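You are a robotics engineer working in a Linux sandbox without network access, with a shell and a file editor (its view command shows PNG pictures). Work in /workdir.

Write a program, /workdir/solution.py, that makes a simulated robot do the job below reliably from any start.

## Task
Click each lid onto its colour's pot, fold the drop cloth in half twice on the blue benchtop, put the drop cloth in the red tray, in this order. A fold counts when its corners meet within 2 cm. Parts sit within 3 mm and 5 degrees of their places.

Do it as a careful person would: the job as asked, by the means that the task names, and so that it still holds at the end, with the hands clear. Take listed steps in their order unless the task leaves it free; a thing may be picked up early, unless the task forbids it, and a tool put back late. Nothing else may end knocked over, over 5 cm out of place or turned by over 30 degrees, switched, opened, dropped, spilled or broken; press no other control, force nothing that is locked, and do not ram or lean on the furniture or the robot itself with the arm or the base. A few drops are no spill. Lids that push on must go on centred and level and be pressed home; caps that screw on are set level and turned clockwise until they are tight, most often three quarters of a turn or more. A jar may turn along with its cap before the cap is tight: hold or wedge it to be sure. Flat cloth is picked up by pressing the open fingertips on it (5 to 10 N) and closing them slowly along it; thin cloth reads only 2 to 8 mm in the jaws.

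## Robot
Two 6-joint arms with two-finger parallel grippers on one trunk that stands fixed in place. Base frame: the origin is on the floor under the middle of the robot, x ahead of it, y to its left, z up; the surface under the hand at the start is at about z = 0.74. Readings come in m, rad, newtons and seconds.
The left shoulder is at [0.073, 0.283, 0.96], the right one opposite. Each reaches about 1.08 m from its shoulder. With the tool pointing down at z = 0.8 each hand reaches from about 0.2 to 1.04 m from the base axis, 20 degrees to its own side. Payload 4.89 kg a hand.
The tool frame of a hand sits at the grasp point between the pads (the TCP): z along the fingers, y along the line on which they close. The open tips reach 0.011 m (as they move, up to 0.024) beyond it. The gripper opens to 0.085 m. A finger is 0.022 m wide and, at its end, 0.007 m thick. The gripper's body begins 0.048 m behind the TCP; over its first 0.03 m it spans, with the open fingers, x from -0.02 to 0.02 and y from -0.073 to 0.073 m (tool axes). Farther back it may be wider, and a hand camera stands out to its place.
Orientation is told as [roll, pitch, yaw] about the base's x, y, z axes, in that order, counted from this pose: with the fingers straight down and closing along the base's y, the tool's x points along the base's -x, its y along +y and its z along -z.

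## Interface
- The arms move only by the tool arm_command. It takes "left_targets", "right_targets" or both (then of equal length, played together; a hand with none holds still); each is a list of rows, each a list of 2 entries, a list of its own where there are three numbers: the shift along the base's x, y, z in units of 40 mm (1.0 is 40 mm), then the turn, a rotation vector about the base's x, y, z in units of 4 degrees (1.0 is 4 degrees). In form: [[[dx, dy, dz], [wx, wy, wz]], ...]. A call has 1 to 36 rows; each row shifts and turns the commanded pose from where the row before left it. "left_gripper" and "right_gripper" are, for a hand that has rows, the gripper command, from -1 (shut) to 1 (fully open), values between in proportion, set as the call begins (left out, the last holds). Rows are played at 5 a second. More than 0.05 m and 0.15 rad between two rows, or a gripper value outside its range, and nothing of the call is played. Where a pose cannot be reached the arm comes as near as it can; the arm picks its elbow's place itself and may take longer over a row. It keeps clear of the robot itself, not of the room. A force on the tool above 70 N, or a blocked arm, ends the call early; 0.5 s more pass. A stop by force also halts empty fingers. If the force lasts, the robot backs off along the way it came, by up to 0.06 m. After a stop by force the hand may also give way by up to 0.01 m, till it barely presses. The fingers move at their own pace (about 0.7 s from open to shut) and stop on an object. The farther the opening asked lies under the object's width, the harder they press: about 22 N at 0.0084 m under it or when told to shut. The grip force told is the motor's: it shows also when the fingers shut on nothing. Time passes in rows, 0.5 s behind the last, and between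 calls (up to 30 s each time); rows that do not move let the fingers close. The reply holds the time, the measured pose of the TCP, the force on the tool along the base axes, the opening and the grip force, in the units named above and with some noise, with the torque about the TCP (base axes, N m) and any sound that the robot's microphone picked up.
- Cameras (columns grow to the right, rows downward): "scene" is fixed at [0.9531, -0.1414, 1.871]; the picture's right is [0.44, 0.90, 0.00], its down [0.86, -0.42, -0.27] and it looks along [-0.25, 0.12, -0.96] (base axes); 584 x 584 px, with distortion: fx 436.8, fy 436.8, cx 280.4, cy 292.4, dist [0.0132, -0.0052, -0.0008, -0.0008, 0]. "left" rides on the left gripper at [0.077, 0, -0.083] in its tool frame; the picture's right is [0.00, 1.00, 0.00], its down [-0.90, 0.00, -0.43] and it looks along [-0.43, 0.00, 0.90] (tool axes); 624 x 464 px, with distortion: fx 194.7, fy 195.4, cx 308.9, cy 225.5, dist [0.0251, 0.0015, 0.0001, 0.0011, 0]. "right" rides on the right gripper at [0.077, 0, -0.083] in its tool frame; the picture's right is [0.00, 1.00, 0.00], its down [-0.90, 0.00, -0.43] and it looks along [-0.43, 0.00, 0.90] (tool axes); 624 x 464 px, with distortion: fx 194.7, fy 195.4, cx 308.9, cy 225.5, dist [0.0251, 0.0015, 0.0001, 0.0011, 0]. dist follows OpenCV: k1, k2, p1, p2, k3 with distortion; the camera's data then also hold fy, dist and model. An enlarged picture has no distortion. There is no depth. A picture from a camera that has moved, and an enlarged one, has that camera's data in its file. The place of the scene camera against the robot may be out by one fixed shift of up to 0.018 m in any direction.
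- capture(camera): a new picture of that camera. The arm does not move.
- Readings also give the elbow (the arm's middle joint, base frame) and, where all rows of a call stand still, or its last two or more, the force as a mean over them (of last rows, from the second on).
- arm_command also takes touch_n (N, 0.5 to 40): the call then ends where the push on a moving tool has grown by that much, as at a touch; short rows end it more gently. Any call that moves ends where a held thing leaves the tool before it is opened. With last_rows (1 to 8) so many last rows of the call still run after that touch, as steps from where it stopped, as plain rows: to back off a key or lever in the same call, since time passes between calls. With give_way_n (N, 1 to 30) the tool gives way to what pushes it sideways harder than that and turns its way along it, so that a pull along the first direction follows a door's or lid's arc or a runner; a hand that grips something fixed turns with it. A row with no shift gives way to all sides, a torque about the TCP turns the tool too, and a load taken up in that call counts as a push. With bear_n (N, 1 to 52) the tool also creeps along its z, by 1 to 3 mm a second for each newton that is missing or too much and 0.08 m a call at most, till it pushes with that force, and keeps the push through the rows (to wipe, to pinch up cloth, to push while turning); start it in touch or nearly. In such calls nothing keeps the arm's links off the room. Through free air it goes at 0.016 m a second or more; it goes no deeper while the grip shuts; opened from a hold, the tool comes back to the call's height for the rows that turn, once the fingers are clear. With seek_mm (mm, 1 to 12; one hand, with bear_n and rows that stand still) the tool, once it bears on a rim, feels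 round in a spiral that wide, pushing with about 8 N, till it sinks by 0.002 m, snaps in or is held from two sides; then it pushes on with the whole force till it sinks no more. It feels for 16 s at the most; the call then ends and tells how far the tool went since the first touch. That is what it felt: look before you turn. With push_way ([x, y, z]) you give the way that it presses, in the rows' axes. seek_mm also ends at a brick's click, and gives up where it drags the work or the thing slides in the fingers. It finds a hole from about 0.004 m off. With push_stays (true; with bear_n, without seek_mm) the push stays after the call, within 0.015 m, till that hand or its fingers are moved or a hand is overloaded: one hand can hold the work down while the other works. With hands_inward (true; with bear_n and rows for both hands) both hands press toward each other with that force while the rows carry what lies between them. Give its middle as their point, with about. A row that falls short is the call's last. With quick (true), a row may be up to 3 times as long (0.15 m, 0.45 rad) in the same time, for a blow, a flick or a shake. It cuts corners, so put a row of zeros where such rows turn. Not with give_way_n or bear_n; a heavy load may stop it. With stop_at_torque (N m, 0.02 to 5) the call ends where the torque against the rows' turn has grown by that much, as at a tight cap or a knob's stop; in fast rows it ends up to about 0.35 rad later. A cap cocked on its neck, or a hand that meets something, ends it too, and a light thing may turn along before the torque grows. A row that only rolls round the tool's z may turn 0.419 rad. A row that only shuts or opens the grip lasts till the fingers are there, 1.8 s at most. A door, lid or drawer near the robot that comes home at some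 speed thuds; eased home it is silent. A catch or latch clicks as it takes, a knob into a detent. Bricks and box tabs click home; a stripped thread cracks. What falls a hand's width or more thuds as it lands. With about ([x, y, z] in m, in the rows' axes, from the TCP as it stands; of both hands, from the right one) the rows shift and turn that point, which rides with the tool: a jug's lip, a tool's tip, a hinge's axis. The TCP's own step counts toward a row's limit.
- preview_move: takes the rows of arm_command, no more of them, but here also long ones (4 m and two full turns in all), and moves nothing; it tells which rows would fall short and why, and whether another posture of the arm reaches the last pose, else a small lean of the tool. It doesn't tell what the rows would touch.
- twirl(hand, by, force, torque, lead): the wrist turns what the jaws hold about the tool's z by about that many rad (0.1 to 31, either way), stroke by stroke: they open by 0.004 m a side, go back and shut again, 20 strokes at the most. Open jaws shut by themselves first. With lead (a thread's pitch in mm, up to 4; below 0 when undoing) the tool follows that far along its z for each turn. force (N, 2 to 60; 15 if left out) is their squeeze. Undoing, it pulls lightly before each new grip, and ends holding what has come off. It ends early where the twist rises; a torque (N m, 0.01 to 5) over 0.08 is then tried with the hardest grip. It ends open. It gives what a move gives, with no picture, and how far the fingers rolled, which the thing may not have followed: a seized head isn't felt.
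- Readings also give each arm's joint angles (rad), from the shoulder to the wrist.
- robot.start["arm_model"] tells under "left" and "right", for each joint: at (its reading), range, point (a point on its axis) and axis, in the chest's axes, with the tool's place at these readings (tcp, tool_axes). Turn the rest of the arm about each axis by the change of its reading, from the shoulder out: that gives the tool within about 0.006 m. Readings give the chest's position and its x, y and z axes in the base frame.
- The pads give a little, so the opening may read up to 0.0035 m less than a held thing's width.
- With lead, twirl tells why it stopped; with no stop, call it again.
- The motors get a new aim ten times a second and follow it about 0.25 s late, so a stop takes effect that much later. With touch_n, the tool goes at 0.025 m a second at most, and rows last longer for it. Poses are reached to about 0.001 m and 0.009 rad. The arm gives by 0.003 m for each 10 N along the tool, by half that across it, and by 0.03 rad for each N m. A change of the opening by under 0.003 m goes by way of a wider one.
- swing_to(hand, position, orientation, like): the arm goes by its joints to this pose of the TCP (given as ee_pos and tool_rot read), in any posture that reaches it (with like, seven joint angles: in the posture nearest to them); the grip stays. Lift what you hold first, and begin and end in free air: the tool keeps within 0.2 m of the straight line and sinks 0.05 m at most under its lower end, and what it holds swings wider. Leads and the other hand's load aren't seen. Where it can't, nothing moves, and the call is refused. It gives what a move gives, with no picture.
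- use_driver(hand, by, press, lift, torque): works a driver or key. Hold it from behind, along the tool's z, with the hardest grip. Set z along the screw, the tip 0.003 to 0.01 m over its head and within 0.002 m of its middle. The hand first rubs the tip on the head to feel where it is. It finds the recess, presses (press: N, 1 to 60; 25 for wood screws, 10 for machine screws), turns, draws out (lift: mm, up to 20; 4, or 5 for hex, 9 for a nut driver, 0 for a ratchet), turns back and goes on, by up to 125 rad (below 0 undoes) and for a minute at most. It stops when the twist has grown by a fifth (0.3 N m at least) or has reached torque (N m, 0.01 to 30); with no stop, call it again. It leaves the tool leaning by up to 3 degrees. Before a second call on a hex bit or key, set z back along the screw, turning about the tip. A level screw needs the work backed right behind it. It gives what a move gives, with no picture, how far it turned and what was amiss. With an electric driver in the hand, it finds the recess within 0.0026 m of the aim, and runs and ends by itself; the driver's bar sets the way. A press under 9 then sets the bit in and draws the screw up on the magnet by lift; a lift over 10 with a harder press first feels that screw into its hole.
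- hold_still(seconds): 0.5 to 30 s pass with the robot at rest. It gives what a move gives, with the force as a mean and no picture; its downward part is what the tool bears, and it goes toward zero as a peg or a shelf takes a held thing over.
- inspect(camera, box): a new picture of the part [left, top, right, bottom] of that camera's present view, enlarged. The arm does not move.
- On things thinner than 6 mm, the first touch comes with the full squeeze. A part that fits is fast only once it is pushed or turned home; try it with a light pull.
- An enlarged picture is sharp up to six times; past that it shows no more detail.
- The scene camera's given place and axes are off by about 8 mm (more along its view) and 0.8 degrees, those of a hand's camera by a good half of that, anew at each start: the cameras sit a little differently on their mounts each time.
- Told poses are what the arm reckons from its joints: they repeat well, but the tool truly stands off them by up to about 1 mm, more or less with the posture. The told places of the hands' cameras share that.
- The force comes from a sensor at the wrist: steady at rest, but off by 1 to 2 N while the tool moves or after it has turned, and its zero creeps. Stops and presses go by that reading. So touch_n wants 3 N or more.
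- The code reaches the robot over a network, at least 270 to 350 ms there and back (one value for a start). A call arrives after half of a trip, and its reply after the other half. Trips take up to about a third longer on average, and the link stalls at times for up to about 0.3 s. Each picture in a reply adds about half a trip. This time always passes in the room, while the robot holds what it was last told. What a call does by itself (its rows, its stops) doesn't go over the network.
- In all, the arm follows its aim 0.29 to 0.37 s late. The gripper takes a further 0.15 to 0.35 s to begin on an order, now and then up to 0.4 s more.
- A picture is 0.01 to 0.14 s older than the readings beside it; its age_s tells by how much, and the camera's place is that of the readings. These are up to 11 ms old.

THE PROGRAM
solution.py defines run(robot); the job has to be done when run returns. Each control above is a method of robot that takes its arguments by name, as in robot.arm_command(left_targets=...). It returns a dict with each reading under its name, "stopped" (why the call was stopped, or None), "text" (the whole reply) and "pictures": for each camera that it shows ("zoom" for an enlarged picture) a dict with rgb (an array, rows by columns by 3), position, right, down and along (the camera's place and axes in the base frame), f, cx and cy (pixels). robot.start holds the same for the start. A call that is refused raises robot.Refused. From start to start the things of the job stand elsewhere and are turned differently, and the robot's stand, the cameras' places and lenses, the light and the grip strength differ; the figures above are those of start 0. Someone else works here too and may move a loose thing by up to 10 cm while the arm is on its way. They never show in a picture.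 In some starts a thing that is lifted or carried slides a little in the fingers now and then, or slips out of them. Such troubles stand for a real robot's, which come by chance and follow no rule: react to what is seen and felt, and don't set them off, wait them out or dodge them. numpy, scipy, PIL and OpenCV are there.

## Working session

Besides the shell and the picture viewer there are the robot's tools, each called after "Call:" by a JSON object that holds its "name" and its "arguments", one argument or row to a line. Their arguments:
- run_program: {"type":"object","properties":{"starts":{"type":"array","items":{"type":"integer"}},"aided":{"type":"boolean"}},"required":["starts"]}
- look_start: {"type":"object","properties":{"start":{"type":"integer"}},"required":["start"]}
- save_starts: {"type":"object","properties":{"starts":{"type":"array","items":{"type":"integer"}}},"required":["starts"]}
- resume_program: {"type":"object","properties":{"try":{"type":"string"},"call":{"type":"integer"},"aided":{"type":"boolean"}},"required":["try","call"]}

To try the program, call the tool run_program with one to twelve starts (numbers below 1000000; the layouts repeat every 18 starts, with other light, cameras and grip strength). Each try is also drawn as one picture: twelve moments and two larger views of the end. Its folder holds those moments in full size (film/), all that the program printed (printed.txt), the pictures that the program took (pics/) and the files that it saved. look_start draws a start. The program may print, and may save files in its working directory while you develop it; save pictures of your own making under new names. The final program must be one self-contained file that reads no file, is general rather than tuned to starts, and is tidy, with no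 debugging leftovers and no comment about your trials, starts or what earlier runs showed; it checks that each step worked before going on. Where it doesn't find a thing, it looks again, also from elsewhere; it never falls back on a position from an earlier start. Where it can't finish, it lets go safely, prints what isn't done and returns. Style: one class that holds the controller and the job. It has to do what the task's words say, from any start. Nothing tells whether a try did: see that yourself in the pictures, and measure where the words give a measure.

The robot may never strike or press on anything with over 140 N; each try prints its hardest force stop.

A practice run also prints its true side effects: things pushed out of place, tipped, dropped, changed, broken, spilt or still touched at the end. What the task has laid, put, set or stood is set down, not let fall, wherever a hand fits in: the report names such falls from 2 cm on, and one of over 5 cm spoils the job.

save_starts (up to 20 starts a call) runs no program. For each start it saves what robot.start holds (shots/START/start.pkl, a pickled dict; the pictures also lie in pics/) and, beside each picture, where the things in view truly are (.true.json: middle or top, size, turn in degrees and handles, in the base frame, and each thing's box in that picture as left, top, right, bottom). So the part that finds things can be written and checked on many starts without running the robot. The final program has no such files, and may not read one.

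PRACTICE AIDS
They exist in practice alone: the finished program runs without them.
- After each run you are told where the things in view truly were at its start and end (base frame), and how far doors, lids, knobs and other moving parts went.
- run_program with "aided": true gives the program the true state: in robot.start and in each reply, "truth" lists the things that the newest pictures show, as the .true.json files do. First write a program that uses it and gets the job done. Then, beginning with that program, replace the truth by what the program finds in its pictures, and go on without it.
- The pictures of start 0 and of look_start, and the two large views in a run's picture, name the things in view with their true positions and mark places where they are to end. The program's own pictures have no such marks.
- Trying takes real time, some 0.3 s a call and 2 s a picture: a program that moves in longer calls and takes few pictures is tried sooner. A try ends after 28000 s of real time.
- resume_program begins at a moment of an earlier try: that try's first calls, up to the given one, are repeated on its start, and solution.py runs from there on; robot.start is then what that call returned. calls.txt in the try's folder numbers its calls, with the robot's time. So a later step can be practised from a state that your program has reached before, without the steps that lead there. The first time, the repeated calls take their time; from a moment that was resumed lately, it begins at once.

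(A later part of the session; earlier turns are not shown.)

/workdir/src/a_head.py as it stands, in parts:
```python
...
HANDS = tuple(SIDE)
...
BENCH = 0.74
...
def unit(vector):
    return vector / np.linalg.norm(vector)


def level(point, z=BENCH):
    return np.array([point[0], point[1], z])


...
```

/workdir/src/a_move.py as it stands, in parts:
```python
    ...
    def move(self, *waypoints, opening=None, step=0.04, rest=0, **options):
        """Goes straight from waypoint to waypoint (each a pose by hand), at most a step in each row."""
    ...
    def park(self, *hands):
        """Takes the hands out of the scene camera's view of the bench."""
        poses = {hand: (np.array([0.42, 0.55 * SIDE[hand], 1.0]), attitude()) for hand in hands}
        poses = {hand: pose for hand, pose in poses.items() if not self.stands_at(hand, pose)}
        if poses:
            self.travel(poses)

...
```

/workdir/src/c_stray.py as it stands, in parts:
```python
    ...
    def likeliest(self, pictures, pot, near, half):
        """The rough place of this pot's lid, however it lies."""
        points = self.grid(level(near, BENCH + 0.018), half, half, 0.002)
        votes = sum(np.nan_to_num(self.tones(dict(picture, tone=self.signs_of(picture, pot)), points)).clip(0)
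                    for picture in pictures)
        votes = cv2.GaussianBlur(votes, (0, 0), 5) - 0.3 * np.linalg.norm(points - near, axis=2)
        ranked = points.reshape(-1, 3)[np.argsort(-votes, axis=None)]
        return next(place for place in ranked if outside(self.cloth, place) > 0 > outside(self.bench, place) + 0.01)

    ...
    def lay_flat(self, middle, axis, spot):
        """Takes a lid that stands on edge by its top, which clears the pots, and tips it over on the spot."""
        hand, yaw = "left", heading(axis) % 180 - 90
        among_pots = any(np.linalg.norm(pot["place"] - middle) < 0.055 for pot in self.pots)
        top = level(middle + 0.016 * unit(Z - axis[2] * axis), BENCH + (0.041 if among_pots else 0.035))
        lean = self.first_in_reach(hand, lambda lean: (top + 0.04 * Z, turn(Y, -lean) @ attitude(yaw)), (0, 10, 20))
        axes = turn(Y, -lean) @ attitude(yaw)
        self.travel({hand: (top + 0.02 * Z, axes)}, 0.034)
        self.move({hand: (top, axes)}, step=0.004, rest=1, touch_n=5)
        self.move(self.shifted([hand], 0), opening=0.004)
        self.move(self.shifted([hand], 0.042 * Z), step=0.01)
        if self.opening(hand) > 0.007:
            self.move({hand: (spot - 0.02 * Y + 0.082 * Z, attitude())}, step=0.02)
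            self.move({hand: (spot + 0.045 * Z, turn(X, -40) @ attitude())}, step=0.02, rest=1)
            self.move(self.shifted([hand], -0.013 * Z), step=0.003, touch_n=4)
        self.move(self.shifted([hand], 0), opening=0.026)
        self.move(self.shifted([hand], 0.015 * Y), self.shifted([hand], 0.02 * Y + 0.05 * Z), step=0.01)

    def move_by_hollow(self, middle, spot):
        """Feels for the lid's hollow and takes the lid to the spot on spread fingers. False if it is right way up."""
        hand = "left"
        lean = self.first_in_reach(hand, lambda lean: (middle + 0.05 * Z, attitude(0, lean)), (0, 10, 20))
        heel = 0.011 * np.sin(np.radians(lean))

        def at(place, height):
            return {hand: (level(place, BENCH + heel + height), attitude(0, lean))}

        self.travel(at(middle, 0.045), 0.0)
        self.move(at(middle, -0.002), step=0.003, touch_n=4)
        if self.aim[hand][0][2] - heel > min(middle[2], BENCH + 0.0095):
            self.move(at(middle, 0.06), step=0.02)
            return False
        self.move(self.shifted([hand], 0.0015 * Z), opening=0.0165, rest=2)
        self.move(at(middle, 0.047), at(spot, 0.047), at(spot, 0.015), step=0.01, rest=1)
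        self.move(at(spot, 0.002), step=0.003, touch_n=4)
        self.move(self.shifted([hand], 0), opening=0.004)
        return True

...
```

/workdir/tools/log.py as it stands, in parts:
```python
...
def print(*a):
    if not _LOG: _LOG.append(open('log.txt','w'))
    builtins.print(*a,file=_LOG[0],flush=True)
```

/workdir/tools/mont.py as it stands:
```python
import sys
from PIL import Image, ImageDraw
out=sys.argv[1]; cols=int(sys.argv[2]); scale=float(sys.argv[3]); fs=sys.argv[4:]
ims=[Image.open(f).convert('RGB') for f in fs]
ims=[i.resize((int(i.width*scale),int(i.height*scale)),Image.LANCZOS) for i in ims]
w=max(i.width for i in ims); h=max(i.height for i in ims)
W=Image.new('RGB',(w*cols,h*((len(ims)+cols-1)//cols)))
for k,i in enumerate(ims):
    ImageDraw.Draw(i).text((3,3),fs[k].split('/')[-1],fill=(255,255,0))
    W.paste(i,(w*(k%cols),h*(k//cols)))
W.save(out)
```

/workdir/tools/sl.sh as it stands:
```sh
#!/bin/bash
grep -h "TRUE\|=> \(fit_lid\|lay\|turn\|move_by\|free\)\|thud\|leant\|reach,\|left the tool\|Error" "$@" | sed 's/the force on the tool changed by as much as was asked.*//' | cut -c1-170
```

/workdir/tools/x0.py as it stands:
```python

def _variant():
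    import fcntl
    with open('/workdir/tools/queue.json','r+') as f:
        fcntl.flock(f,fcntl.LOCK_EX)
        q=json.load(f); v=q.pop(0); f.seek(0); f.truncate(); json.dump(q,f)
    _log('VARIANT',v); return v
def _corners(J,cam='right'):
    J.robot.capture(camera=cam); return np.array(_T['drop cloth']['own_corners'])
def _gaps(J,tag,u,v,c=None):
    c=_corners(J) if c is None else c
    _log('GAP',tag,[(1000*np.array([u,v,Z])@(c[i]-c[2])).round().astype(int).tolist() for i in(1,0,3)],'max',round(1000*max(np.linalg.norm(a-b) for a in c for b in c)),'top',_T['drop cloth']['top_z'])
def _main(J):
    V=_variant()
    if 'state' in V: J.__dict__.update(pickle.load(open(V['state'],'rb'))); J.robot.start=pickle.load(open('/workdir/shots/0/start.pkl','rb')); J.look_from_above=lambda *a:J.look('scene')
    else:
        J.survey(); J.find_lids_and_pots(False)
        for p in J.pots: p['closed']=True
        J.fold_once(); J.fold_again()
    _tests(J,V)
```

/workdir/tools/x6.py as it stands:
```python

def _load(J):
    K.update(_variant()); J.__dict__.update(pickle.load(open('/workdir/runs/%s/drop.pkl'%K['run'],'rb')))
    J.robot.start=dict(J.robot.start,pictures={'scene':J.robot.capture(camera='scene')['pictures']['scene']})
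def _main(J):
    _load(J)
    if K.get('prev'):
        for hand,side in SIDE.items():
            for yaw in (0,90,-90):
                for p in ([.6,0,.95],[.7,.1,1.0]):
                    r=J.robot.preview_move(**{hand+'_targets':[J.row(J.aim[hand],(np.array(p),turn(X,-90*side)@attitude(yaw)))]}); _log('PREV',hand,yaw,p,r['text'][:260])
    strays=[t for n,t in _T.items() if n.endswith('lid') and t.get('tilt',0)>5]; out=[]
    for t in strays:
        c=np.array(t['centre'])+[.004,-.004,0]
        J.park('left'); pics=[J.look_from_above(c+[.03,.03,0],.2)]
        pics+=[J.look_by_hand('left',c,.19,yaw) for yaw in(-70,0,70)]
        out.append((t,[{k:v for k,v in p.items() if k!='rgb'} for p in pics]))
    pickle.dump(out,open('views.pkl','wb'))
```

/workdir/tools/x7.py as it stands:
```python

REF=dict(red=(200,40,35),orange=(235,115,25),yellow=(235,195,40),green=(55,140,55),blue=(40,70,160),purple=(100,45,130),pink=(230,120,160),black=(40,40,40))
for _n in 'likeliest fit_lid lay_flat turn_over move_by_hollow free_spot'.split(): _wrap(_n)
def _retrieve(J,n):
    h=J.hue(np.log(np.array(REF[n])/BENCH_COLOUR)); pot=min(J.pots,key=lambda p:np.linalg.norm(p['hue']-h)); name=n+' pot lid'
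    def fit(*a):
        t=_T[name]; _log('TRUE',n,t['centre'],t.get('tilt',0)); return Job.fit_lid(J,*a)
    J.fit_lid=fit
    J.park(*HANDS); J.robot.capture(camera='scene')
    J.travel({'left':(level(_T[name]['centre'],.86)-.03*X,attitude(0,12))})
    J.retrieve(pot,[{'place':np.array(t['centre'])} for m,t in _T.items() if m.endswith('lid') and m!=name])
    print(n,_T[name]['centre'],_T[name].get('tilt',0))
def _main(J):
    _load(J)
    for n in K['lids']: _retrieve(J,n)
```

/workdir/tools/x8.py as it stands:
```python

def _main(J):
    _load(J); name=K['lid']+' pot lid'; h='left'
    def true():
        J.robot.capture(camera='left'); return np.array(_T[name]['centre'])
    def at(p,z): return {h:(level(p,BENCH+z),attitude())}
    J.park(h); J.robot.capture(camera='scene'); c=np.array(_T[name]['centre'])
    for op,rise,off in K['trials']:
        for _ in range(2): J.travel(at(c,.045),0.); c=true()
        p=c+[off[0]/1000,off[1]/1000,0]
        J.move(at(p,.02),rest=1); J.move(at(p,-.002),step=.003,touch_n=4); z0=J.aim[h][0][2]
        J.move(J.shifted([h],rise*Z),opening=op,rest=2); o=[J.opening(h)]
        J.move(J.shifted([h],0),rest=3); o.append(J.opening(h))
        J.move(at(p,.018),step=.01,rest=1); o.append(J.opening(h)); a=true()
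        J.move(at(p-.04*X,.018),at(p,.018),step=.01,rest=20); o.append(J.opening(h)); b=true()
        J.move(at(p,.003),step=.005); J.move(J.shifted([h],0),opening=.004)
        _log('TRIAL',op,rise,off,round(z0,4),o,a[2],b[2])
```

```bash
cd /workdir && grep -A2 "touch_n': 4} l n16" runs/056*/log.txt | cut -c1-110 | grep -v "^--"
python3 - <<'E'
import json
s=open('/workdir/tools/x8.py').read()
s=s.replace("J.move(at(p-.04*X,.018),at(p,.018),step=.01,rest=20)","q=np.array([.7,.12,0]); J.move(at(p,.047),at(q+.05*Y,.047),at(q,.02),at(q-.04*X,.047),at(q,.018),step=.02,rest=2); p=q").replace("at(p,.018),step=.01,rest=1","at(p,.047),step=.01,rest=1")
s+="    J.park(h)\n"
open('/workdir/tools/x8.py','w').write(s)
T=[[op,0.0015,off] for off in([0,0],[-1.5,0],[0,2],[2,-2],[-2.5,1]) for op in(.0165,.0185,.032,.04)]
json.dump([{"run":"047_start243","lid":"green","trials":T}],open('/workdir/tools/queue.json','w'))
E
./mk tools/dev.py tools/x0.py tools/x6.py tools/x8.py
```

```text
18 240.4 {'touch_n': 4} l n16 [0.7749, 0.1422, 0.7664] F[0.7, 0.4, -0.4] g20 op 0.0000 stopped in row 16 (left
19 242.0  l n3 [0.7748, 0.142, 0.7677] F[-0.4, -0.2, -1.2] g0 op 0.0153 
20 248.5  l n28 [0.6221, 0.0649, 0.7791] F[0.0, -0.2, -0.1] g0 op 0.0164 
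44 297.6 {'touch_n': 4} l n16 [0.7754, 0.1419, 0.7634] F[-1.3, -0.8, 0.5] g24 op 0.0000 stopped in row 16 (lef
45 299.1  l n3 [0.7753, 0.142, 0.7644] F[-1.7, -1.3, 0.1] g0 op 0.0168 
46 305.8  l n28 [0.6218, 0.0653, 0.7795] F[-1.2, -0.7, 0.7] g0 op 0.0168 
70 354.6 {'touch_n': 4} l n16 [0.7095, 0.1834, 0.7666] F[-0.6, 0.3, 0.3] g20 op 0.0000 stopped in row 16 (left
71 356.2  l n3 [0.7091, 0.1835, 0.7676] F[-1.0, -0.1, -0.4] g0 op 0.0153 
72 362.2  l n25 [0.6225, 0.0646, 0.7787] F[-0.6, 0.1, -1.0] g0 op 0.0160 
96 411.1 {'touch_n': 4} l n16 [0.7095, 0.1825, 0.7665] F[0.5, -0.4, 1.8] g20 op 0.0000 stopped in row 16 (left
97 412.7  l n3 [0.7095, 0.1824, 0.768] F[-0.3, -0.4, 0.1] g0 op 0.0153 
98 418.6  l n25 [0.6217, 0.0645, 0.7794] F[0.1, 0.0, -0.1] g0 op 0.0168 
122 467.4 {'touch_n': 4} l n16 [0.7088, 0.1816, 0.7663] F[0.3, 0.3, 0.0] g20 op 0.0000 stopped in row 16 (left
123 469.0  l n3 [0.7088, 0.1816, 0.7682] F[1.4, 0.8, -0.5] g0 op 0.0153 
124 475.0  l n25 [0.6223, 0.0652, 0.7797] F[0.8, 0.2, 0.0] g0 op 0.0160 
148 523.8 {'touch_n': 4} l n16 [0.7074, 0.1821, 0.7666] F[0.1, -0.4, 1.4] g20 op 0.0000 stopped in row 16 (lef
149 525.4  l n3 [0.7076, 0.1824, 0.7679] F[-0.8, -0.3, 0.4] g0 op 0.0148 
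150 531.4  l n25 [0.6225, 0.0652, 0.7788] F[-1.1, 0.1, 0.3] g0 op 0.0148 
181 605.1 {'touch_n': 4} l n16 [0.8666, 0.244, 0.7722] F[-0.4, 0.6, 1.6] g20 op 0.0000 stopped in row 15 (left
182 606.7  l n3 [0.8664, 0.2441, 0.7738] F[0.0, 0.7, -0.7] g0 op 0.0153 
183 614.5  l n34 [0.6911, 0.0635, 0.7788] F[-0.2, 0.0, 0.2] g0 op 0.0164 
208 664.7 {'touch_n': 4} l n16 [0.8669, 0.245, 0.7723] F[0.5, 0.1, 2.3] g20 op 0.0000 stopped in row 15 (left 
209 666.4  l n3 [0.8669, 0.2447, 0.7738] F[0.2, 0.4, 0.8] g0 op 0.0153 
210 674.5  l n35 [0.6927, 0.0653, 0.7788] F[1.4, 0.5, -0.2] g0 op 0.0153 
238 739.3 {'touch_n': 4} l n16 [0.692, 0.0632, 0.7753] F[-0.3, 0.4, 1.8] g23 op 0.0000 stopped in row 14 (left
239 740.9  l n3 [0.692, 0.0641, 0.8244] F[0.6, 0.5, -0.3] g24 op 0.0000 
=> move_by_hollow False 
1150 solution.py
```

Call:
{"name": "resume_program", "arguments": {
  "try": "047_start243",
  "call": 111,
  "aided": true
}}

```text
start 243: the program ran to its end; ended at 699 s after 294 calls; force stops 0; side effects: none; picture: runs/058_start243/film.png
truly, at the start (base frame, m): red pot lid middle [0.739, 0.282, 0.746], turned 44.0 degrees; orange pot lid middle [0.662, 0.086, 0.746], turned -109.0 degrees; yellow pot lid middle [0.607, 0.192, 0.746], turned 15.0 degrees; green pot lid middle [0.834, 0.391, 0.746], turned 146.0 degrees; blue pot lid middle [0.638, 0.279, 0.746], turned -44.0 degrees; purple pot lid middle [0.764, 0.169, 0.746], turned 1.0 degrees; pink pot lid middle [0.751, 0.443, 0.746], turned 40.0 degrees; black pot lid middle [0.751, 0.08, 0.746], turned -91.0 degrees; drop cloth middle [0.82, -0.191, 0.741], its own corners [[0.651, -0.009, 0.741], [0.692, -0.404, 0.741], [0.987, -0.37, 0.741], [0.947, 0.016, 0.741]], 100% lying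 open; blue benchtop top [0.935, -0.15, 0.74], turned 0.0 degrees; cloth tray top [0.876, -0.541, 0.744], turned -86.0 degrees; paint pot set middle [0.865, 0.185, 0.758], turned -90.0 degrees
truly, at the end (base frame, m): red pot lid middle [0.835, 0.275, 0.774], turned 44.0 degrees; orange pot lid middle [0.835, 0.215, 0.774], turned -108.0 degrees; yellow pot lid middle [0.607, 0.192, 0.746], turned 15.0 degrees; green pot lid middle [0.7, 0.118, 0.746], turned -89.0 degrees; blue pot lid middle [0.874, 0.183, 0.766], turned 0.0 degrees; purple pot lid middle [0.895, 0.215, 0.774], turned 1.0 degrees; pink pot lid middle [0.866, 0.244, 0.752], turned 72.0 degrees; black pot lid middle [0.895, 0.095, 0.774], turned -91.0 degrees; drop cloth middle [0.82, -0.191, 0.741], its own corners [[0.651, -0.009, 0.741], [0.692, -0.404, 0.741], [0.987, -0.37, 0.741], [0.947, 0.016, 0.741]], 100% lying open; blue benchtop top [0.935, -0.15, 0.74], turned 0.0 degrees; cloth tray top [0.876, -0.541, 0.744], turned -86.0 degrees
```

```bash
cd /workdir && grep "TRIAL\|Error" runs/058*/log.txt | sort
```

```text
TRIAL 0.0165 0.0015 [-1.5, 0] 0.7421 [0.0153, 0.0153, 0.0153, 0.0153] 0.79 0.76
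TRIAL 0.0165 0.0015 [-2.5, 1] 0.7421 [0.0153, 0.0153, 0.0153, 0.0153] 0.789 0.76
TRIAL 0.0165 0.0015 [0, 0] 0.7421 [0.0153, 0.0153, 0.0153, 0.0153] 0.789 0.76
TRIAL 0.0165 0.0015 [0, 2] 0.742 [0.0153, 0.0168, 0.0168, 0.0168] 0.789 0.76
TRIAL 0.0165 0.0015 [2, -2] 0.7418 [0.0153, 0.0153, 0.0153, 0.0153] 0.79 0.76
TRIAL 0.0185 0.0015 [-1.5, 0] 0.7421 [0.0176, 0.0176, 0.0176, 0.0176] 0.79 0.761
TRIAL 0.0185 0.0015 [-2.5, 1] 0.742 [0.0176, 0.0176, 0.0176, 0.0176] 0.789 0.76
TRIAL 0.0185 0.0015 [0, 0] 0.742 [0.0176, 0.0176, 0.0176, 0.0176] 0.789 0.76
TRIAL 0.0185 0.0015 [0, 2] 0.7421 [0.0176, 0.0176, 0.0176, 0.0176] 0.789 0.76
TRIAL 0.0185 0.0015 [2, -2] 0.742 [0.0188, 0.0188, 0.0188, 0.0188] 0.79 0.76
TRIAL 0.032 0.0015 [-1.5, 0] 0.7419 [0.0344, 0.0344, 0.0344, 0.0344] 0.789 0.76
TRIAL 0.032 0.0015 [-2.5, 1] 0.7421 [0.0344, 0.0344, 0.034, 0.034] 0.789 0.76
TRIAL 0.032 0.0015 [0, 0] 0.742 [0.0344, 0.0344, 0.034, 0.034] 0.789 0.76
TRIAL 0.032 0.0015 [0, 2] 0.742 [0.0344, 0.0344, 0.034, 0.034] 0.789 0.76
TRIAL 0.032 0.0015 [2, -2] 0.7421 [0.0344, 0.0344, 0.034, 0.034] 0.789 0.76
TRIAL 0.04 0.0015 [-1.5, 0] 0.7422 [0.044, 0.044, 0.044, 0.044] 0.79 0.761
TRIAL 0.04 0.0015 [-2.5, 1] 0.7421 [0.0435, 0.0435, 0.0435, 0.0435] 0.79 0.762
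TRIAL 0.04 0.0015 [0, 0] 0.7419 [0.0435, 0.044, 0.044, 0.044] 0.791 0.762
TRIAL 0.04 0.0015 [0, 2] 0.7421 [0.044, 0.044, 0.044, 0.044] 0.79 0.762
TRIAL 0.04 0.0015 [2, -2] 0.7421 [0.0435, 0.0435, 0.0435, 0.0435] 0.791 0.762
```

```bash
cd /workdir && python3 - <<'E'
p='src/c_stray.py'; s=open(p).read()
s=s.replace("opening=0.0165, rest=2)","opening=0.0185, rest=12)")
open(p,'w').write(s)
p='tools/x7.py'; s=open(p).read()
s=s.replace("    print(n,","    J.park(*HANDS); J.robot.capture(camera='scene')\n    print(n,")
open(p,'w').write(s)
E
echo '[{"run":"047_start243","lids":["green","pink"]},{"run":"047_start242","lids":["red","yellow","green"]}]' > tools/queue.json; ./mk tools/dev.py tools/x0.py tools/x6.py tools/x7.py
```

```text
1148 solution.py
```

Call:
{"name": "resume_program", "arguments": {
  "try": "047_start243",
  "call": 111,
  "aided": true
}}

```text
start 243: the program ran to its end; ended at 498 s after 129 calls; force stops 0; side effects: none; picture: runs/059_start243/film.png
truly, at the start (base frame, m): red pot lid middle [0.739, 0.282, 0.746], turned 44.0 degrees; orange pot lid middle [0.662, 0.086, 0.746], turned -109.0 degrees; yellow pot lid middle [0.607, 0.192, 0.746], turned 15.0 degrees; green pot lid middle [0.834, 0.391, 0.746], turned 146.0 degrees; blue pot lid middle [0.638, 0.279, 0.746], turned -44.0 degrees; purple pot lid middle [0.764, 0.169, 0.746], turned 1.0 degrees; pink pot lid middle [0.751, 0.443, 0.746], turned 40.0 degrees; black pot lid middle [0.751, 0.08, 0.746], turned -91.0 degrees; drop cloth middle [0.82, -0.191, 0.741], its own corners [[0.651, -0.009, 0.741], [0.692, -0.404, 0.741], [0.987, -0.37, 0.741], [0.947, 0.016, 0.741]], 100% lying open; blue benchtop top [0.935, -0.15, 0.74], turned 0.0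 degrees; cloth tray top [0.876, -0.541, 0.744], turned -86.0 degrees; paint pot set middle [0.865, 0.185, 0.758], turned -90.0 degrees
truly, at the end (base frame, m): red pot lid middle [0.835, 0.275, 0.774], turned 44.0 degrees; orange pot lid middle [0.835, 0.215, 0.774], turned -108.0 degrees; yellow pot lid middle [0.607, 0.192, 0.746], turned 15.0 degrees; green pot lid middle [0.697, 0.082, 0.746], turned 71.0 degrees; blue pot lid middle [0.874, 0.183, 0.766], turned 0.0 degrees; purple pot lid middle [0.895, 0.215, 0.774], turned 1.0 degrees; pink pot lid middle [0.623, 0.063, 0.746], turned -62.0 degrees; black pot lid middle [0.895, 0.095, 0.774], turned -91.0 degrees; drop cloth middle [0.82, -0.191, 0.741], its own corners [[0.651, -0.009, 0.741], [0.692, -0.404, 0.741], [0.987, -0.37, 0.741], [0.947, 0.016, 0.741]], 100% lying open; blue benchtop top [0.935, -0.15, 0.74], turned 0.0 degrees; cloth tray top [0.876, -0.541, 0.744], turned -86.0 degrees
green [0.697, 0.082, 0.746] 0
pink [0.623, 0.063, 0.746] 0
```

Call:
{"name": "resume_program", "arguments": {
  "try": "047_start242",
  "call": 71,
  "aided": true
}}

```text
start 242: the program ran to its end; ended at 719 s after 253 calls; force stops 0; side effects: none; picture: runs/060_start242/film.png
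truly, at the start (base frame, m): red pot lid middle [0.75, 0.335, 0.746], turned 8.0 degrees; orange pot lid middle [0.667, 0.346, 0.746], turned 110.0 degrees; yellow pot lid middle [0.639, 0.487, 0.746], turned -50.0 degrees; green pot lid middle [0.744, 0.454, 0.746], turned 30.0 degrees; blue pot lid middle [0.719, 0.536, 0.746], turned 115.0 degrees; purple pot lid middle [0.684, 0.255, 0.746], turned 57.0 degrees; pink pot lid middle [0.924, 0.596, 0.746], turned 174.0 degrees; black pot lid middle [0.599, 0.23, 0.746], turned 4.0 degrees; drop cloth middle [0.764, 0.006, 0.741], its own corners [[0.602, 0.194, 0.741], [0.628, -0.202, 0.741], [0.925, -0.178, 0.741], [0.898, 0.208, 0.741]], 100% lying open; blue benchtop top [0.935, 0.05, 0.74], turned 0.0 degrees; cloth tray top [0.785, -0.374, 0.744], turned -104.0 degrees; paint pot set middle [0.865, 0.385, 0.758], turned -90.0 degrees
truly, at the end (base frame, m): red pot lid middle [0.622, 0.296, 0.746], turned 73.0 degrees; orange pot lid middle [0.834, 0.414, 0.774], turned 110.0 degrees; yellow pot lid middle [0.722, 0.316, 0.746], turned 4.0 degrees; green pot lid middle [0.663, 0.357, 0.746], turned 133.0 degrees; blue pot lid middle [0.719, 0.536, 0.746], turned 115.0 degrees; purple pot lid middle [0.684, 0.255, 0.746], turned 57.0 degrees; pink pot lid middle [0.924, 0.596, 0.746], turned 174.0 degrees; black pot lid middle [0.599, 0.23, 0.746], turned 4.0 degrees; drop cloth middle [0.764, 0.006, 0.741], its own corners [[0.602, 0.194, 0.741], [0.628, -0.202, 0.741], [0.925, -0.178, 0.741], [0.898, 0.208, 0.741]], 100% lying open; blue benchtop top [0.935, 0.05, 0.74], turned 0.0 degrees; cloth tray top [0.785, -0.374, 0.744], turned -104.0 degrees
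red [0.622, 0.296, 0.746] 0
yellow [0.722, 0.316, 0.746] 0
green [0.663, 0.357, 0.746] 0
```

```bash
cd /workdir && tools/sl.sh runs/059*/log.txt runs/060*/log.txt | grep -v "None$" | head -60
```

```text
=> free_spot [0.622, 0.0648, 0.74] 
TRUE green [0.775, 0.143, 0.746] 180
=> fit_lid [[0.7745, 0.1419, 0.7462], [-0.0102, 0.0056, 0.9999]] 
=> move_by_hollow True 
=> turn_over None 
TRUE green [0.623, 0.065, 0.746] 0
=> fit_lid [[0.6219, 0.0642, 0.746], [0.0, -0.0, 1.0]] 
=> move_by_hollow True 
=> turn_over None 
TRUE green [0.697, 0.082, 0.746] 0
=> fit_lid [[0.6962, 0.0815, 0.746], [-0.0, -0.0003, 1.0]] 
=> move_by_hollow False 
=> free_spot [0.622, 0.0648, 0.74] 
TRUE pink [0.866, 0.244, 0.752] 180
=> fit_lid [[0.8665, 0.2441, 0.7569], [0.5418, 0.1592, 0.8253]] 
=> move_by_hollow True 
=> turn_over None 
TRUE pink [0.623, 0.064, 0.746] 0
=> fit_lid [[0.6224, 0.0629, 0.746], [0.0, 0.0002, 1.0]] 
=> move_by_hollow False 
=> free_spot [0.622, 0.2973, 0.74] 
TRUE red [0.823, 0.241, 0.746] 180
=> fit_lid [[0.8244, 0.2416, 0.7461], [0.0064, -0.0016, 1.0]] 
=> move_by_hollow True 
=> turn_over None 
TRUE red [0.622, 0.296, 0.746] 0
=> fit_lid [[0.6227, 0.2964, 0.7461], [-0.0067, -0.0009, 1.0]] 
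=> move_by_hollow False 
=> free_spot [0.722, 0.3173, 0.74] 
TRUE yellow [0.946, 0.407, 0.746] 180
=> fit_lid [[0.9454, 0.408, 0.7492], [0.1561, 0.0418, 0.9868]] 
=> move_by_hollow True 
=> turn_over None 
TRUE yellow [0.722, 0.316, 0.746] 0
=> fit_lid [[0.7224, 0.3162, 0.7461], [-0.0014, 0.0067, 1.0]] 
=> move_by_hollow False 
=> free_spot [0.662, 0.3573, 0.74] 
TRUE green [0.864, 0.444, 0.752] 180
=> fit_lid [[0.863, 0.4448, 0.7584], [0.5063, -0.3007, 0.8082]] 
=> move_by_hollow True 
=> turn_over None 
TRUE green [0.861, 0.446, 0.752] 180
=> fit_lid [[0.8612, 0.4453, 0.7598], [0.5069, -0.3024, 0.8072]] 
=> move_by_hollow True 
=> turn_over None 
TRUE green [0.864, 0.442, 0.752] 180
=> fit_lid [[0.8647, 0.4426, 0.7629], [0.5936, -0.1464, 0.7913]] 
=> move_by_hollow True 
=> turn_over None 
TRUE green [0.862, 0.444, 0.752] 180
=> fit_lid [[0.8615, 0.4444, 0.7592], [0.5167, -0.2996, 0.802]] 
=> move_by_hollow True 
=> turn_over None 
TRUE green [0.861, 0.447, 0.752] 180
=> fit_lid [[0.8615, 0.4472, 0.7597], [0.4908, -0.3153, 0.8122]] 
=> move_by_hollow True 
=> turn_over None 
TRUE green [0.663, 0.357, 0.746] 0
=> fit_lid [[0.6634, 0.3577, 0.7462], [0.0012, 0.0069, 1.0]] 
=> move_by_hollow False 
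```

```bash
cd /workdir && sed -n '/TRUE green/,$p' runs/060*/log.txt | grep -A2 "touch_n': 4} l n1[5-7]" | cut -c1-100 | grep -v "^--"; ls runs/060*/pics | tail -30 | tr '\n' ' '; ./py tools/mont.py /tmp/m.png 4 0.6 $(ls runs/060*/pics/*zoom.png | tail -16 | head -8)
```

```text
116 397.9 {'touch_n': 4} l n16 [0.8633, 0.4449, 0.7731] F[0.0, 0.6, 1.3] g21 op 0.0000 stopped in ro
117 401.6  l n13 [0.8626, 0.445, 0.7743] F[0.3, 0.0, -0.3] g0 op 0.0180 
118 408.8  l n31 [0.6619, 0.3569, 0.7791] F[0.0, 0.7, -0.1] g0 op 0.0187 
142 458.4 {'touch_n': 4} l n16 [0.8611, 0.4461, 0.773] F[-0.1, -0.2, 1.5] g21 op 0.0000 stopped in r
143 462.1  l n13 [0.8609, 0.4459, 0.7742] F[0.1, -0.4, -0.1] g0 op 0.0180 
144 469.3  l n31 [0.6609, 0.3566, 0.7789] F[0.4, -0.6, 0.0] g0 op 0.0187 
168 518.5 {'touch_n': 4} l n16 [0.863, 0.4423, 0.7732] F[0.6, 0.0, 1.3] g21 op 0.0000 stopped in row
169 522.1  l n13 [0.8632, 0.4421, 0.7745] F[-0.1, -0.2, 0.7] g0 op 0.0176 
170 529.3  l n31 [0.6624, 0.3569, 0.7786] F[0.0, -0.4, -0.3] g0 op 0.0191 
194 578.3 {'touch_n': 4} l n16 [0.8617, 0.4436, 0.7733] F[0.3, 0.0, 1.5] g20 op 0.0000 stopped in ro
195 582.0  l n13 [0.8615, 0.4436, 0.7747] F[-0.1, 0.6, 0.6] g0 op 0.0176 
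196 589.2  l n31 [0.6613, 0.3572, 0.7789] F[0.3, 0.4, 0.8] g0 op 0.0187 
220 638.4 {'touch_n': 4} l n16 [0.8615, 0.4469, 0.7731] F[0.6, -0.4, 0.7] g21 op 0.0000 stopped in r
221 642.0  l n13 [0.8616, 0.4466, 0.7747] F[0.0, -0.3, 0.9] g0 op 0.0166 
222 649.2  l n31 [0.6611, 0.3569, 0.7788] F[0.8, -0.4, 0.3] g0 op 0.0166 
250 712.8 {'touch_n': 4} l n16 [0.6631, 0.3566, 0.776] F[-0.5, -0.6, 1.0] g21 op 0.0000 stopped in r
251 714.4  l n3 [0.6634, 0.3581, 0.8239] F[-0.2, -0.3, 0.7] g26 op 0.0000 
=> move_by_hollow False 
273_zoom.json 273_zoom.png 277_zoom.json 277_zoom.png 295_zoom.json 295_zoom.png 298_zoom.json 298_zoom.png 301_zoom.json 301_zoom.png 305_zoom.json 305_zoom.png 323_zoom.json 323_zoom.png 326_zoom.json 326_zoom.png 329_zoom.json 329_zoom.png 332_zoom.json 332_zoom.png 355_zoom.json 355_zoom.png 358_zoom.json 358_zoom.png 361_zoom.json 361_zoom.png 364_zoom.json 364_zoom.png 371_scene.json 371_scene.png 
```

View /tmp/m.png

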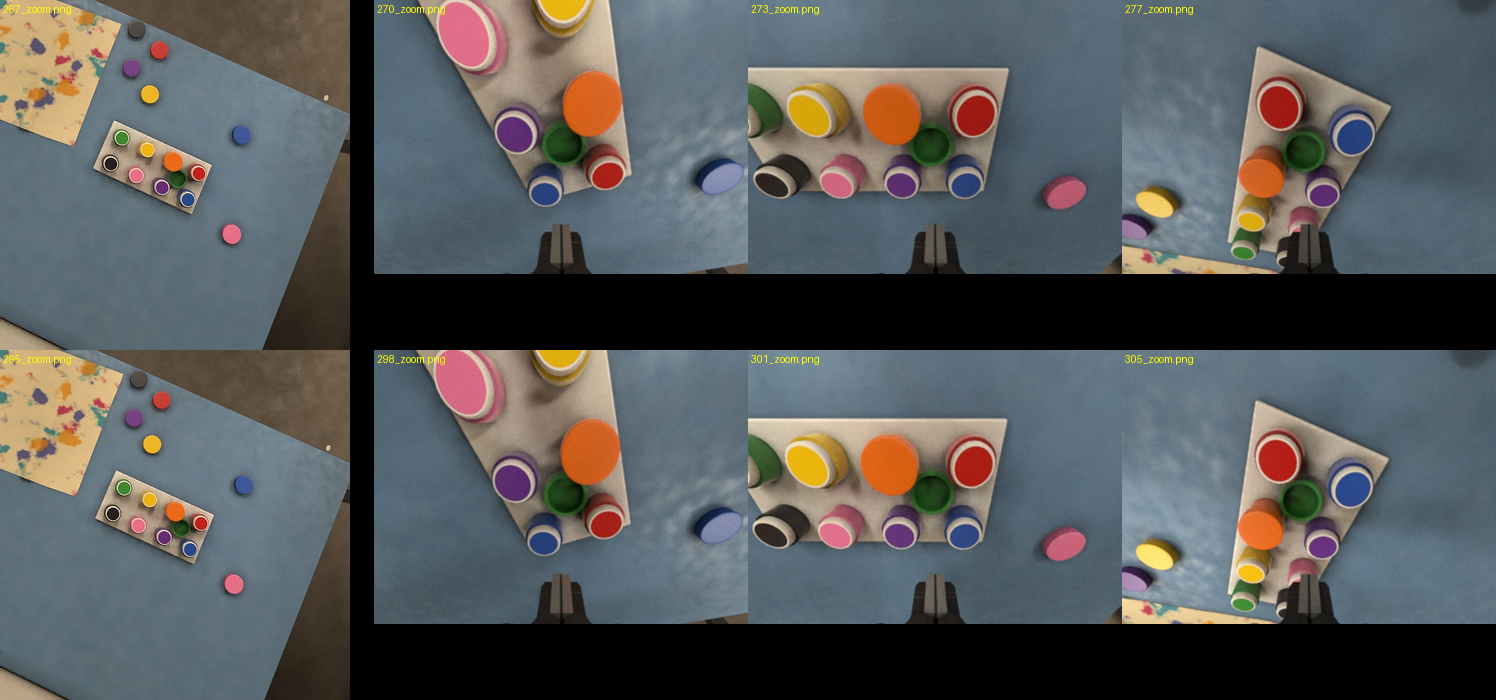

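```bash
cd /workdir && python3 - <<'E'
p='src/c_stray.py'; s=open(p).read()
s=s.replace("BENCH + 0.0095","BENCH + 0.01")
s=s.replace('''        self.move(at(middle, 0.047), at(spot, 0.047), at(spot, 0.015), step=0.01, rest=1)
''','''        for pot in 3 * self.pots:
            away = level(middle - pot["place"], 0)
            middle = middle + unit(away) * max(0, (0.044 if pot["closed"] else 0.041) - np.linalg.norm(away)) / 2
        self.move(at(middle, 0.014), at(middle, 0.047), at(spot, 0.047), at(spot, 0.015), step=0.008, rest=1)
''')
open(p,'w').write(s)
E
echo '[{"run":"047_start242","lids":["green"]},{"run":"047_start235","lids":["orange","pink","purple"]},{"run":"047_start246","lids":["pink","blue","green"]}]' > tools/queue.json; ./mk tools/dev.py tools/x0.py tools/x6.py tools/x7.py
```

```text
1151 solution.py
```

Call:
{"name": "resume_program", "arguments": {
  "try": "047_start242",
  "call": 71,
  "aided": true
}}

```text
start 242: the program ran to its end; ended at 254 s after 52 calls; force stops 0; side effects: none; picture: runs/061_start242/film.png
truly, at the start (base frame, m): red pot lid middle [0.75, 0.335, 0.746], turned 8.0 degrees; orange pot lid middle [0.667, 0.346, 0.746], turned 110.0 degrees; yellow pot lid middle [0.639, 0.487, 0.746], turned -50.0 degrees; green pot lid middle [0.744, 0.454, 0.746], turned 30.0 degrees; blue pot lid middle [0.719, 0.536, 0.746], turned 115.0 degrees; purple pot lid middle [0.684, 0.255, 0.746], turned 57.0 degrees; pink pot lid middle [0.924, 0.596, 0.746], turned 174.0 degrees; black pot lid middle [0.599, 0.23, 0.746], turned 4.0 degrees; drop cloth middle [0.764, 0.006, 0.741], its own corners [[0.602, 0.194, 0.741], [0.628, -0.202, 0.741], [0.925, -0.178, 0.741], [0.898, 0.208, 0.741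]], 100% lying open; blue benchtop top [0.935, 0.05, 0.74], turned 0.0 degrees; cloth tray top [0.785, -0.374, 0.744], turned -104.0 degrees; paint pot set middle [0.865, 0.385, 0.758], turned -90.0 degrees
truly, at the end (base frame, m): red pot lid middle [0.823, 0.241, 0.746], turned -94.0 degrees; orange pot lid middle [0.835, 0.415, 0.774], turned 110.0 degrees; yellow pot lid middle [0.946, 0.407, 0.746], turned -22.0 degrees; green pot lid middle [0.622, 0.295, 0.746], turned 125.0 degrees; blue pot lid middle [0.719, 0.536, 0.746], turned 115.0 degrees; purple pot lid middle [0.684, 0.255, 0.746], turned 57.0 degrees; pink pot lid middle [0.924, 0.596, 0.746], turned 174.0 degrees; black pot lid middle [0.599, 0.23, 0.746], turned 4.0 degrees; drop cloth middle [0.764, 0.006, 0.741], its own corners [[0.602, 0.194, 0.741], [0.628, -0.202, 0.741], [0.925, -0.178, 0.741], [0.898, 0.208, 0.741]], 100% lying open; blue benchtop top [0.935, 0.05, 0.74], turned 0.0 degrees; cloth tray top [0.785, -0.374, 0.744], turned -104.0 degrees
green [0.622, 0.295, 0.746] 0
```

Call:
{"name": "resume_program", "arguments": {
  "try": "047_start235",
  "call": 85,
  "aided": true
}}

```text
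start 235: the program ran to its end; ended at 780 s after 304 calls; force stops 0; side effects: none; picture: runs/062_start235/film.png
truly, at the start (base frame, m): red pot lid middle [0.741, 0.264, 0.746], turned 4.0 degrees; orange pot lid middle [0.611, 0.209, 0.746], turned -29.0 degrees; yellow pot lid middle [0.692, 0.331, 0.746], turned -31.0 degrees; green pot lid middle [0.667, 0.42, 0.746], turned -95.0 degrees; blue pot lid middle [0.74, 0.511, 0.746], turned -67.0 degrees; purple pot lid middle [0.765, 0.349, 0.746], turned -170.0 degrees; pink pot lid middle [0.822, 0.455, 0.746], turned 171.0 degrees; black pot lid middle [0.596, 0.325, 0.746], turned -121.0 degrees; drop cloth middle [0.79, -0.09, 0.741], its own corners [[0.638, 0.107, 0.741], [0.643, -0.29, 0.741], [0.94, -0.283, 0.741], [0.935, 0.105, 0.741]], 100% lying open; blue benchtop top [0.935, -0.05, 0.74], turned 0.0 degrees; cloth tray top [0.901, -0.447, 0.744], turned -88.0 degrees; paint pot set middle [0.865, 0.285, 0.758], turned -90.0 degrees
truly, at the end (base frame, m): red pot lid middle [0.834, 0.375, 0.774], turned 8.0 degrees; orange pot lid middle [0.884, 0.186, 0.766], turned -140.0 degrees; yellow pot lid middle [0.844, 0.255, 0.774], turned -26.0 degrees; green pot lid middle [0.667, 0.42, 0.746], turned -95.0 degrees; blue pot lid middle [0.74, 0.511, 0.746], turned -67.0 degrees; purple pot lid middle [0.619, 0.16, 0.746], turned -155.0 degrees; pink pot lid middle [0.871, 0.284, 0.752], turned 169.0 degrees; black pot lid middle [0.596, 0.325, 0.746], turned -121.0 degrees; drop cloth middle [0.79, -0.09, 0.741], its own corners [[0.638, 0.107, 0.741], [0.643, -0.29, 0.741], [0.94, -0.283, 0.741], [0.935, 0.105, 0.741]], 100% lying open; blue benchtop top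 [0.935, -0.05, 0.74], turned 0.0 degrees; cloth tray top [0.901, -0.447, 0.744], turned -88.0 degrees
orange [0.887, 0.186, 0.766] 122
pink [0.871, 0.284, 0.752] 180
purple [0.619, 0.16, 0.746] 0
```

Call:
{"name": "resume_program", "arguments": {
  "try": "047_start246",
  "call": 97,
  "aided": true
}}

```text
start 246: the program ran to its end; ended at 823 s after 270 calls; force stops 0; side effects: none; picture: runs/063_start246/film.png
truly, at the start (base frame, m): red pot lid middle [0.695, 0.322, 0.746], turned -108.0 degrees; orange pot lid middle [0.636, 0.142, 0.746], turned -159.0 degrees; yellow pot lid middle [0.665, 0.409, 0.746], turned -71.0 degrees; green pot lid middle [0.711, 0.251, 0.746], turned -22.0 degrees; blue pot lid middle [0.634, 0.214, 0.746], turned 66.0 degrees; purple pot lid middle [0.71, 0.105, 0.746], turned -48.0 degrees; pink pot lid middle [0.93, 0.445, 0.746], turned 13.0 degrees; black pot lid middle [0.63, 0.28, 0.746], turned -4.0 degrees; drop cloth middle [0.764, -0.133, 0.741], its own corners [[0.592, 0.047, 0.741], [0.639, -0.348, 0.741], [0.934, -0.309, 0.741], [0.887, 0.076, 0.741]], 100% lying open; blue benchtop top [0.935, -0.1, 0.74], turned 0.0 degrees; cloth tray top [0.875, -0.538, 0.744], turned -99.0 degrees; paint pot set middle [0.865, 0.235, 0.758], turned -90.0 degrees
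truly, at the end (base frame, m): red pot lid middle [0.834, 0.322, 0.774], turned -108.0 degrees; orange pot lid middle [0.636, 0.142, 0.746], turned -159.0 degrees; yellow pot lid middle [0.834, 0.202, 0.774], turned -71.0 degrees; green pot lid middle [0.622, 0.216, 0.746], turned 172.0 degrees; blue pot lid middle [0.702, 0.177, 0.746], turned 154.0 degrees; purple pot lid middle [0.71, 0.105, 0.746], turned -48.0 degrees; pink pot lid middle [0.865, 0.169, 0.752], turned 10.0 degrees; black pot lid middle [0.894, 0.141, 0.774], turned 35.0 degrees; drop cloth middle [0.764, -0.133, 0.741], its own corners [[0.592, 0.047, 0.741], [0.639, -0.348, 0.741], [0.934, -0.309, 0.741], [0.887, 0.076, 0.741]], 100% lying open; blue benchtop top [0.935, -0.1, 0.74], turned 0.0 degrees; cloth tray top [0.875, -0.538, 0.744], turned -99.0 degrees
pink [0.865, 0.169, 0.752] 0
blue [0.702, 0.177, 0.746] 0
green [0.622, 0.216, 0.746] 0
```

```bash
cd /workdir && tools/sl.sh runs/06[123]*/log.txt | grep -v "turn_over None$\|fit_lid \[" | head -90
```

```text
=> free_spot [0.622, 0.2973, 0.74] 
TRUE green [0.864, 0.444, 0.752] 180
=> move_by_hollow True 
=> turn_over None 
TRUE green [0.622, 0.295, 0.746] 0
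=> move_by_hollow False 
=> free_spot [0.622, 0.1625, 0.74] 
TRUE orange [0.87, 0.186, 0.766] 117
20 184.9  l n5 [0.8784, 0.1882, 0.813] F[0.0, 0.2, -0.7] g0 op 0.0040 stopped in row 3 (left hand): the held thing left the tool; the commanded pose is now the measured o
=> lay_flat None 
TRUE orange [0.872, 0.186, 0.766] 119
39 219.4  l n5 [0.8821, 0.1886, 0.8126] F[0.1, -0.3, 0.3] g0 op 0.0040 stopped in row 3 (left hand): the held thing left the tool; the commanded pose is now the measured 
=> lay_flat None 
TRUE orange [0.875, 0.185, 0.766] 119
57 252.2  l n5 [0.8842, 0.1884, 0.8141] F[0.2, 0.9, 0.1] g0 op 0.0040 stopped in row 3 (left hand): the held thing left the tool; the commanded pose is now the measured o
=> lay_flat None 
TRUE orange [0.878, 0.185, 0.766] 121
75 289.2  l n5 [0.8887, 0.187, 0.8126] F[0.1, -0.3, -0.8] g0 op 0.0040 stopped in row 3 (left hand): the held thing left the tool; the commanded pose is now the measured 
=> lay_flat None 
TRUE orange [0.881, 0.185, 0.766] 122
93 322.2  l n5 [0.8909, 0.1864, 0.8132] F[0.8, 0.2, 0.2] g0 op 0.0040 stopped in row 3 (left hand): the held thing left the tool; the commanded pose is now the measured o
=> lay_flat None 
TRUE orange [0.884, 0.186, 0.766] 122
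111 359.7  l n5 [0.8933, 0.1879, 0.8132] F[0.0, 0.1, -0.5] g0 op 0.0040 stopped in row 3 (left hand): the held thing left the tool; the commanded pose is now the measured
=> lay_flat None 
=> free_spot [0.622, 0.1625, 0.74] 
TRUE pink [0.861, 0.294, 0.766] 121
134 406.2  l n5 [0.8533, 0.3036, 0.8114] F[-0.6, 0.6, -0.2] g0 op 0.0040 stopped in row 3 (left hand): the held thing left the tool; the commanded pose is now the measure
=> lay_flat None 
TRUE pink [0.86, 0.297, 0.765] 128
152 445.7  l n5 [0.8537, 0.3031, 0.8147] F[-1.1, 0.9, 1.0] g0 op 0.0040 stopped in row 3 (left hand): the held thing left the tool; the commanded pose is now the measured
=> lay_flat None 
TRUE pink [0.867, 0.294, 0.752] 180
=> move_by_hollow True 
=> turn_over None 
TRUE pink [0.869, 0.287, 0.752] 180
=> move_by_hollow True 
=> turn_over None 
TRUE pink [0.874, 0.289, 0.752] 180
=> move_by_hollow True 
=> turn_over None 
TRUE pink [0.87, 0.285, 0.752] 180
=> move_by_hollow True 
=> turn_over None 
=> free_spot [0.622, 0.1625, 0.74] 
TRUE purple [0.83, 0.348, 0.766] 90
=> lay_flat None 
TRUE purple [0.619, 0.16, 0.746] 0
=> move_by_hollow False 
=> free_spot [0.702, 0.1777, 0.74] 
TRUE pink [0.858, 0.167, 0.765] 51
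19 225.6  l n1 [0.8499, 0.1604, 0.8068] F[-0.3, 0.2, 0.0] g0 op 0.0039 stopped in row 1 (left hand): the held thing left the tool; the commanded pose is now the measured 
=> lay_flat None 
TRUE pink [0.858, 0.167, 0.765] 48
=> lay_flat None 
TRUE pink [0.865, 0.169, 0.752] 0
=> move_by_hollow False 
=> free_spot [0.702, 0.1777, 0.74] 
TRUE blue [0.792, 0.193, 0.749] 170
=> move_by_hollow True 
=> turn_over None 
TRUE blue [0.702, 0.177, 0.746] 0
=> move_by_hollow False 
=> free_spot [0.622, 0.2177, 0.74] 
TRUE green [0.75, 0.328, 0.746] 180
=> move_by_hollow True 
=> turn_over None 
TRUE green [0.751, 0.327, 0.746] 180
=> move_by_hollow True 
=> turn_over None 
TRUE green [0.748, 0.329, 0.746] 180
=> move_by_hollow True 
=> turn_over None 
TRUE green [0.748, 0.329, 0.746] 180
=> move_by_hollow True 
=> turn_over None 
TRUE green [0.748, 0.328, 0.746] 180
=> move_by_hollow True 
=> turn_over None 
TRUE green [0.748, 0.329, 0.746] 180
=> move_by_hollow True 
=> turn_over None 
```

```bash
cd /workdir && for f in runs/063*/log.txt runs/062*/log.txt runs/061*/log.txt; do grep -A2 "touch_n': 4} l n1[5-7]" $f | cut -c1-90 | grep -v "^--" | paste - - - | awk '{print $1,$7,$8,$9,$13,"|",$21,$22,$23,$24,$25,$26,$27,$28,$29,$30,"|",$(NF)}'; echo; done; grep -h "START\|END" runs/05[5-9]*/log.txt runs/06*/log.txt | paste - -
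```

```text
54 [0.8646, 0.1684, 0.7822] g32 | [0.8654, 0.1692, 0.8243] F[-0.3, 0.1, -0.3] g34 op 0.0000 => | False
73 [0.7909, 0.1926, 0.7723] g32 | [0.7907, 0.1927, 0.7739] F[-0.4, 0.2, -0.5] g0 op 0.0168 75 | 0.0168
103 [0.7019, 0.1774, 0.7762] g32 | [0.7017, 0.1774, 0.8245] F[0.0, 0.1, -0.2] g25 op 0.0000 => | False
122 [0.7507, 0.328, 0.7669] g32 | [0.7506, 0.328, 0.7688] F[0.0, -0.3, 0.0] g0 op 0.0171 124 | 0.0188
148 [0.752, 0.3269, 0.7672] g32 | [0.7517, 0.3267, 0.7692] F[-0.4, 0.4, 1.9] g0 op 0.0168 150 | 0.0179
174 [0.7476, 0.3281, 0.7673] g32 | [0.7476, 0.328, 0.7686] F[-0.2, 0.0, 0.7] g0 op 0.0168 176 | 0.0185
200 [0.7492, 0.3282, 0.7671] g32 | [0.7492, 0.3281, 0.7688] F[0.1, 0.0, 1.5] g0 op 0.0171 202 | 0.0179
226 [0.7482, 0.3267, 0.7671] g32 | [0.7483, 0.3276, 0.7685] F[0.2, 0.1, 0.4] g0 op 0.0165 228 | 0.0188
252 [0.7488, 0.3304, 0.7673] g32 | [0.748, 0.3301, 0.7689] F[-0.4, -0.2, -0.8] g0 op 0.0176 254 | 0.0176

168 [0.8682, 0.2939, 0.7733] g25 | [0.8681, 0.2938, 0.775] F[0.6, -0.7, -1.0] g0 op 0.0185 170 | 0.0175
195 [0.8745, 0.2875, 0.7736] g25 | [0.8741, 0.2876, 0.7753] F[-0.6, 0.5, 2.4] g0 op 0.0175 197 | 0.0189
222 [0.8766, 0.2885, 0.7734] g25 | [0.8761, 0.2885, 0.7752] F[-0.2, 0.0, 0.6] g0 op 0.0175 224 | 0.0185
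249 [0.8745, 0.2841, 0.7732] g25 | [0.8741, 0.2844, 0.7749] F[-0.4, 0.4, 0.2] g0 op 0.0179 251 | 0.0189
301 [0.6201, 0.1595, 0.7766] g26 | [0.6201, 0.159, 0.8238] F[0.3, -0.7, -0.3] g26 op 0.0000 => | False

18 [0.8628, 0.4452, 0.7733] g21 | [0.8626, 0.4452, 0.7748] F[0.6, -0.4, 0.7] g0 op 0.0180 20 | 0.0180
49 [0.6228, 0.295, 0.7761] g21 | [0.622, 0.2955, 0.8239] F[0.1, 0.2, 0.1] g26 op 0.0000 => | False

START 05:10:08	END 05:23:40
START 05:25:48	END 05:35:10
START 05:36:20	END 05:42:47
START 05:43:43	END 05:55:51
START 05:57:15	END 06:04:50
START 06:06:52	END 06:19:57
START 06:21:30	END 06:24:29
START 06:25:33	END 06:40:01
START 06:41:19	END 06:54:11
```

```bash
cd /workdir && python3 - <<'E'
p='src/c_stray.py'; s=open(p).read()
s=s.replace("opening=0.0185, rest=12)","opening=0.032, rest=8)")
s=s.replace('''        among_pots = any(np.linalg.norm(pot["place"] - middle) < 0.055 for pot in self.pots)
        top = level(middle + 0.016 * unit(Z - axis[2] * axis), BENCH + (0.041 if among_pots else 0.035))
''','''        top = middle + 0.016 * unit(Z - axis[2] * axis)
        top[2] = BENCH + max((0.041 if pot["closed"] else 0.0372 for pot in self.pots
                              if np.linalg.norm(pot["place"] - top) < 0.046), default=0.031)
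''')
open(p,'w').write(s)
E
echo '[{"run":"047_start246","lids":["green"]},{"run":"047_start235","lids":["orange","pink"]},{"run":"047_start251","lids":["red","orange","yellow"]}]' > tools/queue.json; ./mk tools/dev.py tools/x0.py tools/x6.py tools/x7.py
```

```text
1152 solution.py
```

Call:
{"name": "resume_program", "arguments": {
  "try": "047_start246",
  "call": 97,
  "aided": true
}}

```text
start 246: the program ran to its end; ended at 307 s after 51 calls; force stops 0; side effects: none; picture: runs/064_start246/film.png
truly, at the start (base frame, m): red pot lid middle [0.695, 0.322, 0.746], turned -108.0 degrees; orange pot lid middle [0.636, 0.142, 0.746], turned -159.0 degrees; yellow pot lid middle [0.665, 0.409, 0.746], turned -71.0 degrees; green pot lid middle [0.711, 0.251, 0.746], turned -22.0 degrees; blue pot lid middle [0.634, 0.214, 0.746], turned 66.0 degrees; purple pot lid middle [0.71, 0.105, 0.746], turned -48.0 degrees; pink pot lid middle [0.93, 0.445, 0.746], turned 13.0 degrees; black pot lid middle [0.63, 0.28, 0.746], turned -4.0 degrees; drop cloth middle [0.764, -0.133, 0.741], its own corners [[0.592, 0.047, 0.741], [0.639, -0.348, 0.741], [0.934, -0.309, 0.741], [0.887, 0.076, 0.741]], 100% lying open; blue benchtop top [0.935, -0.1, 0.74], turned 0.0 degrees; cloth tray top [0.875, -0.538, 0.744], turned -99.0 degrees; paint pot set middle [0.865, 0.235, 0.758], turned -90.0 degrees
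truly, at the end (base frame, m): red pot lid middle [0.835, 0.324, 0.774], turned -107.0 degrees; orange pot lid middle [0.636, 0.142, 0.746], turned -159.0 degrees; yellow pot lid middle [0.836, 0.204, 0.774], turned -71.0 degrees; green pot lid middle [0.702, 0.176, 0.746], turned 177.0 degrees; blue pot lid middle [0.793, 0.194, 0.749], turned -140.0 degrees; purple pot lid middle [0.71, 0.105, 0.746], turned -48.0 degrees; pink pot lid middle [0.858, 0.167, 0.765], turned -9.0 degrees; black pot lid middle [0.896, 0.145, 0.774], turned 35.0 degrees; drop cloth middle [0.764, -0.133, 0.741], its own corners [[0.592, 0.047, 0.741], [0.639, -0.348, 0.741], [0.934, -0.309, 0.741], [0.887, 0.076, 0.741]], 100% lying open; blue benchtop top [0.935, -0.1, 0.74], turned 0.0 degrees; cloth tray top [0.875, -0.538, 0.744], turned -99.0 degrees
green [0.702, 0.176, 0.746] 0
```

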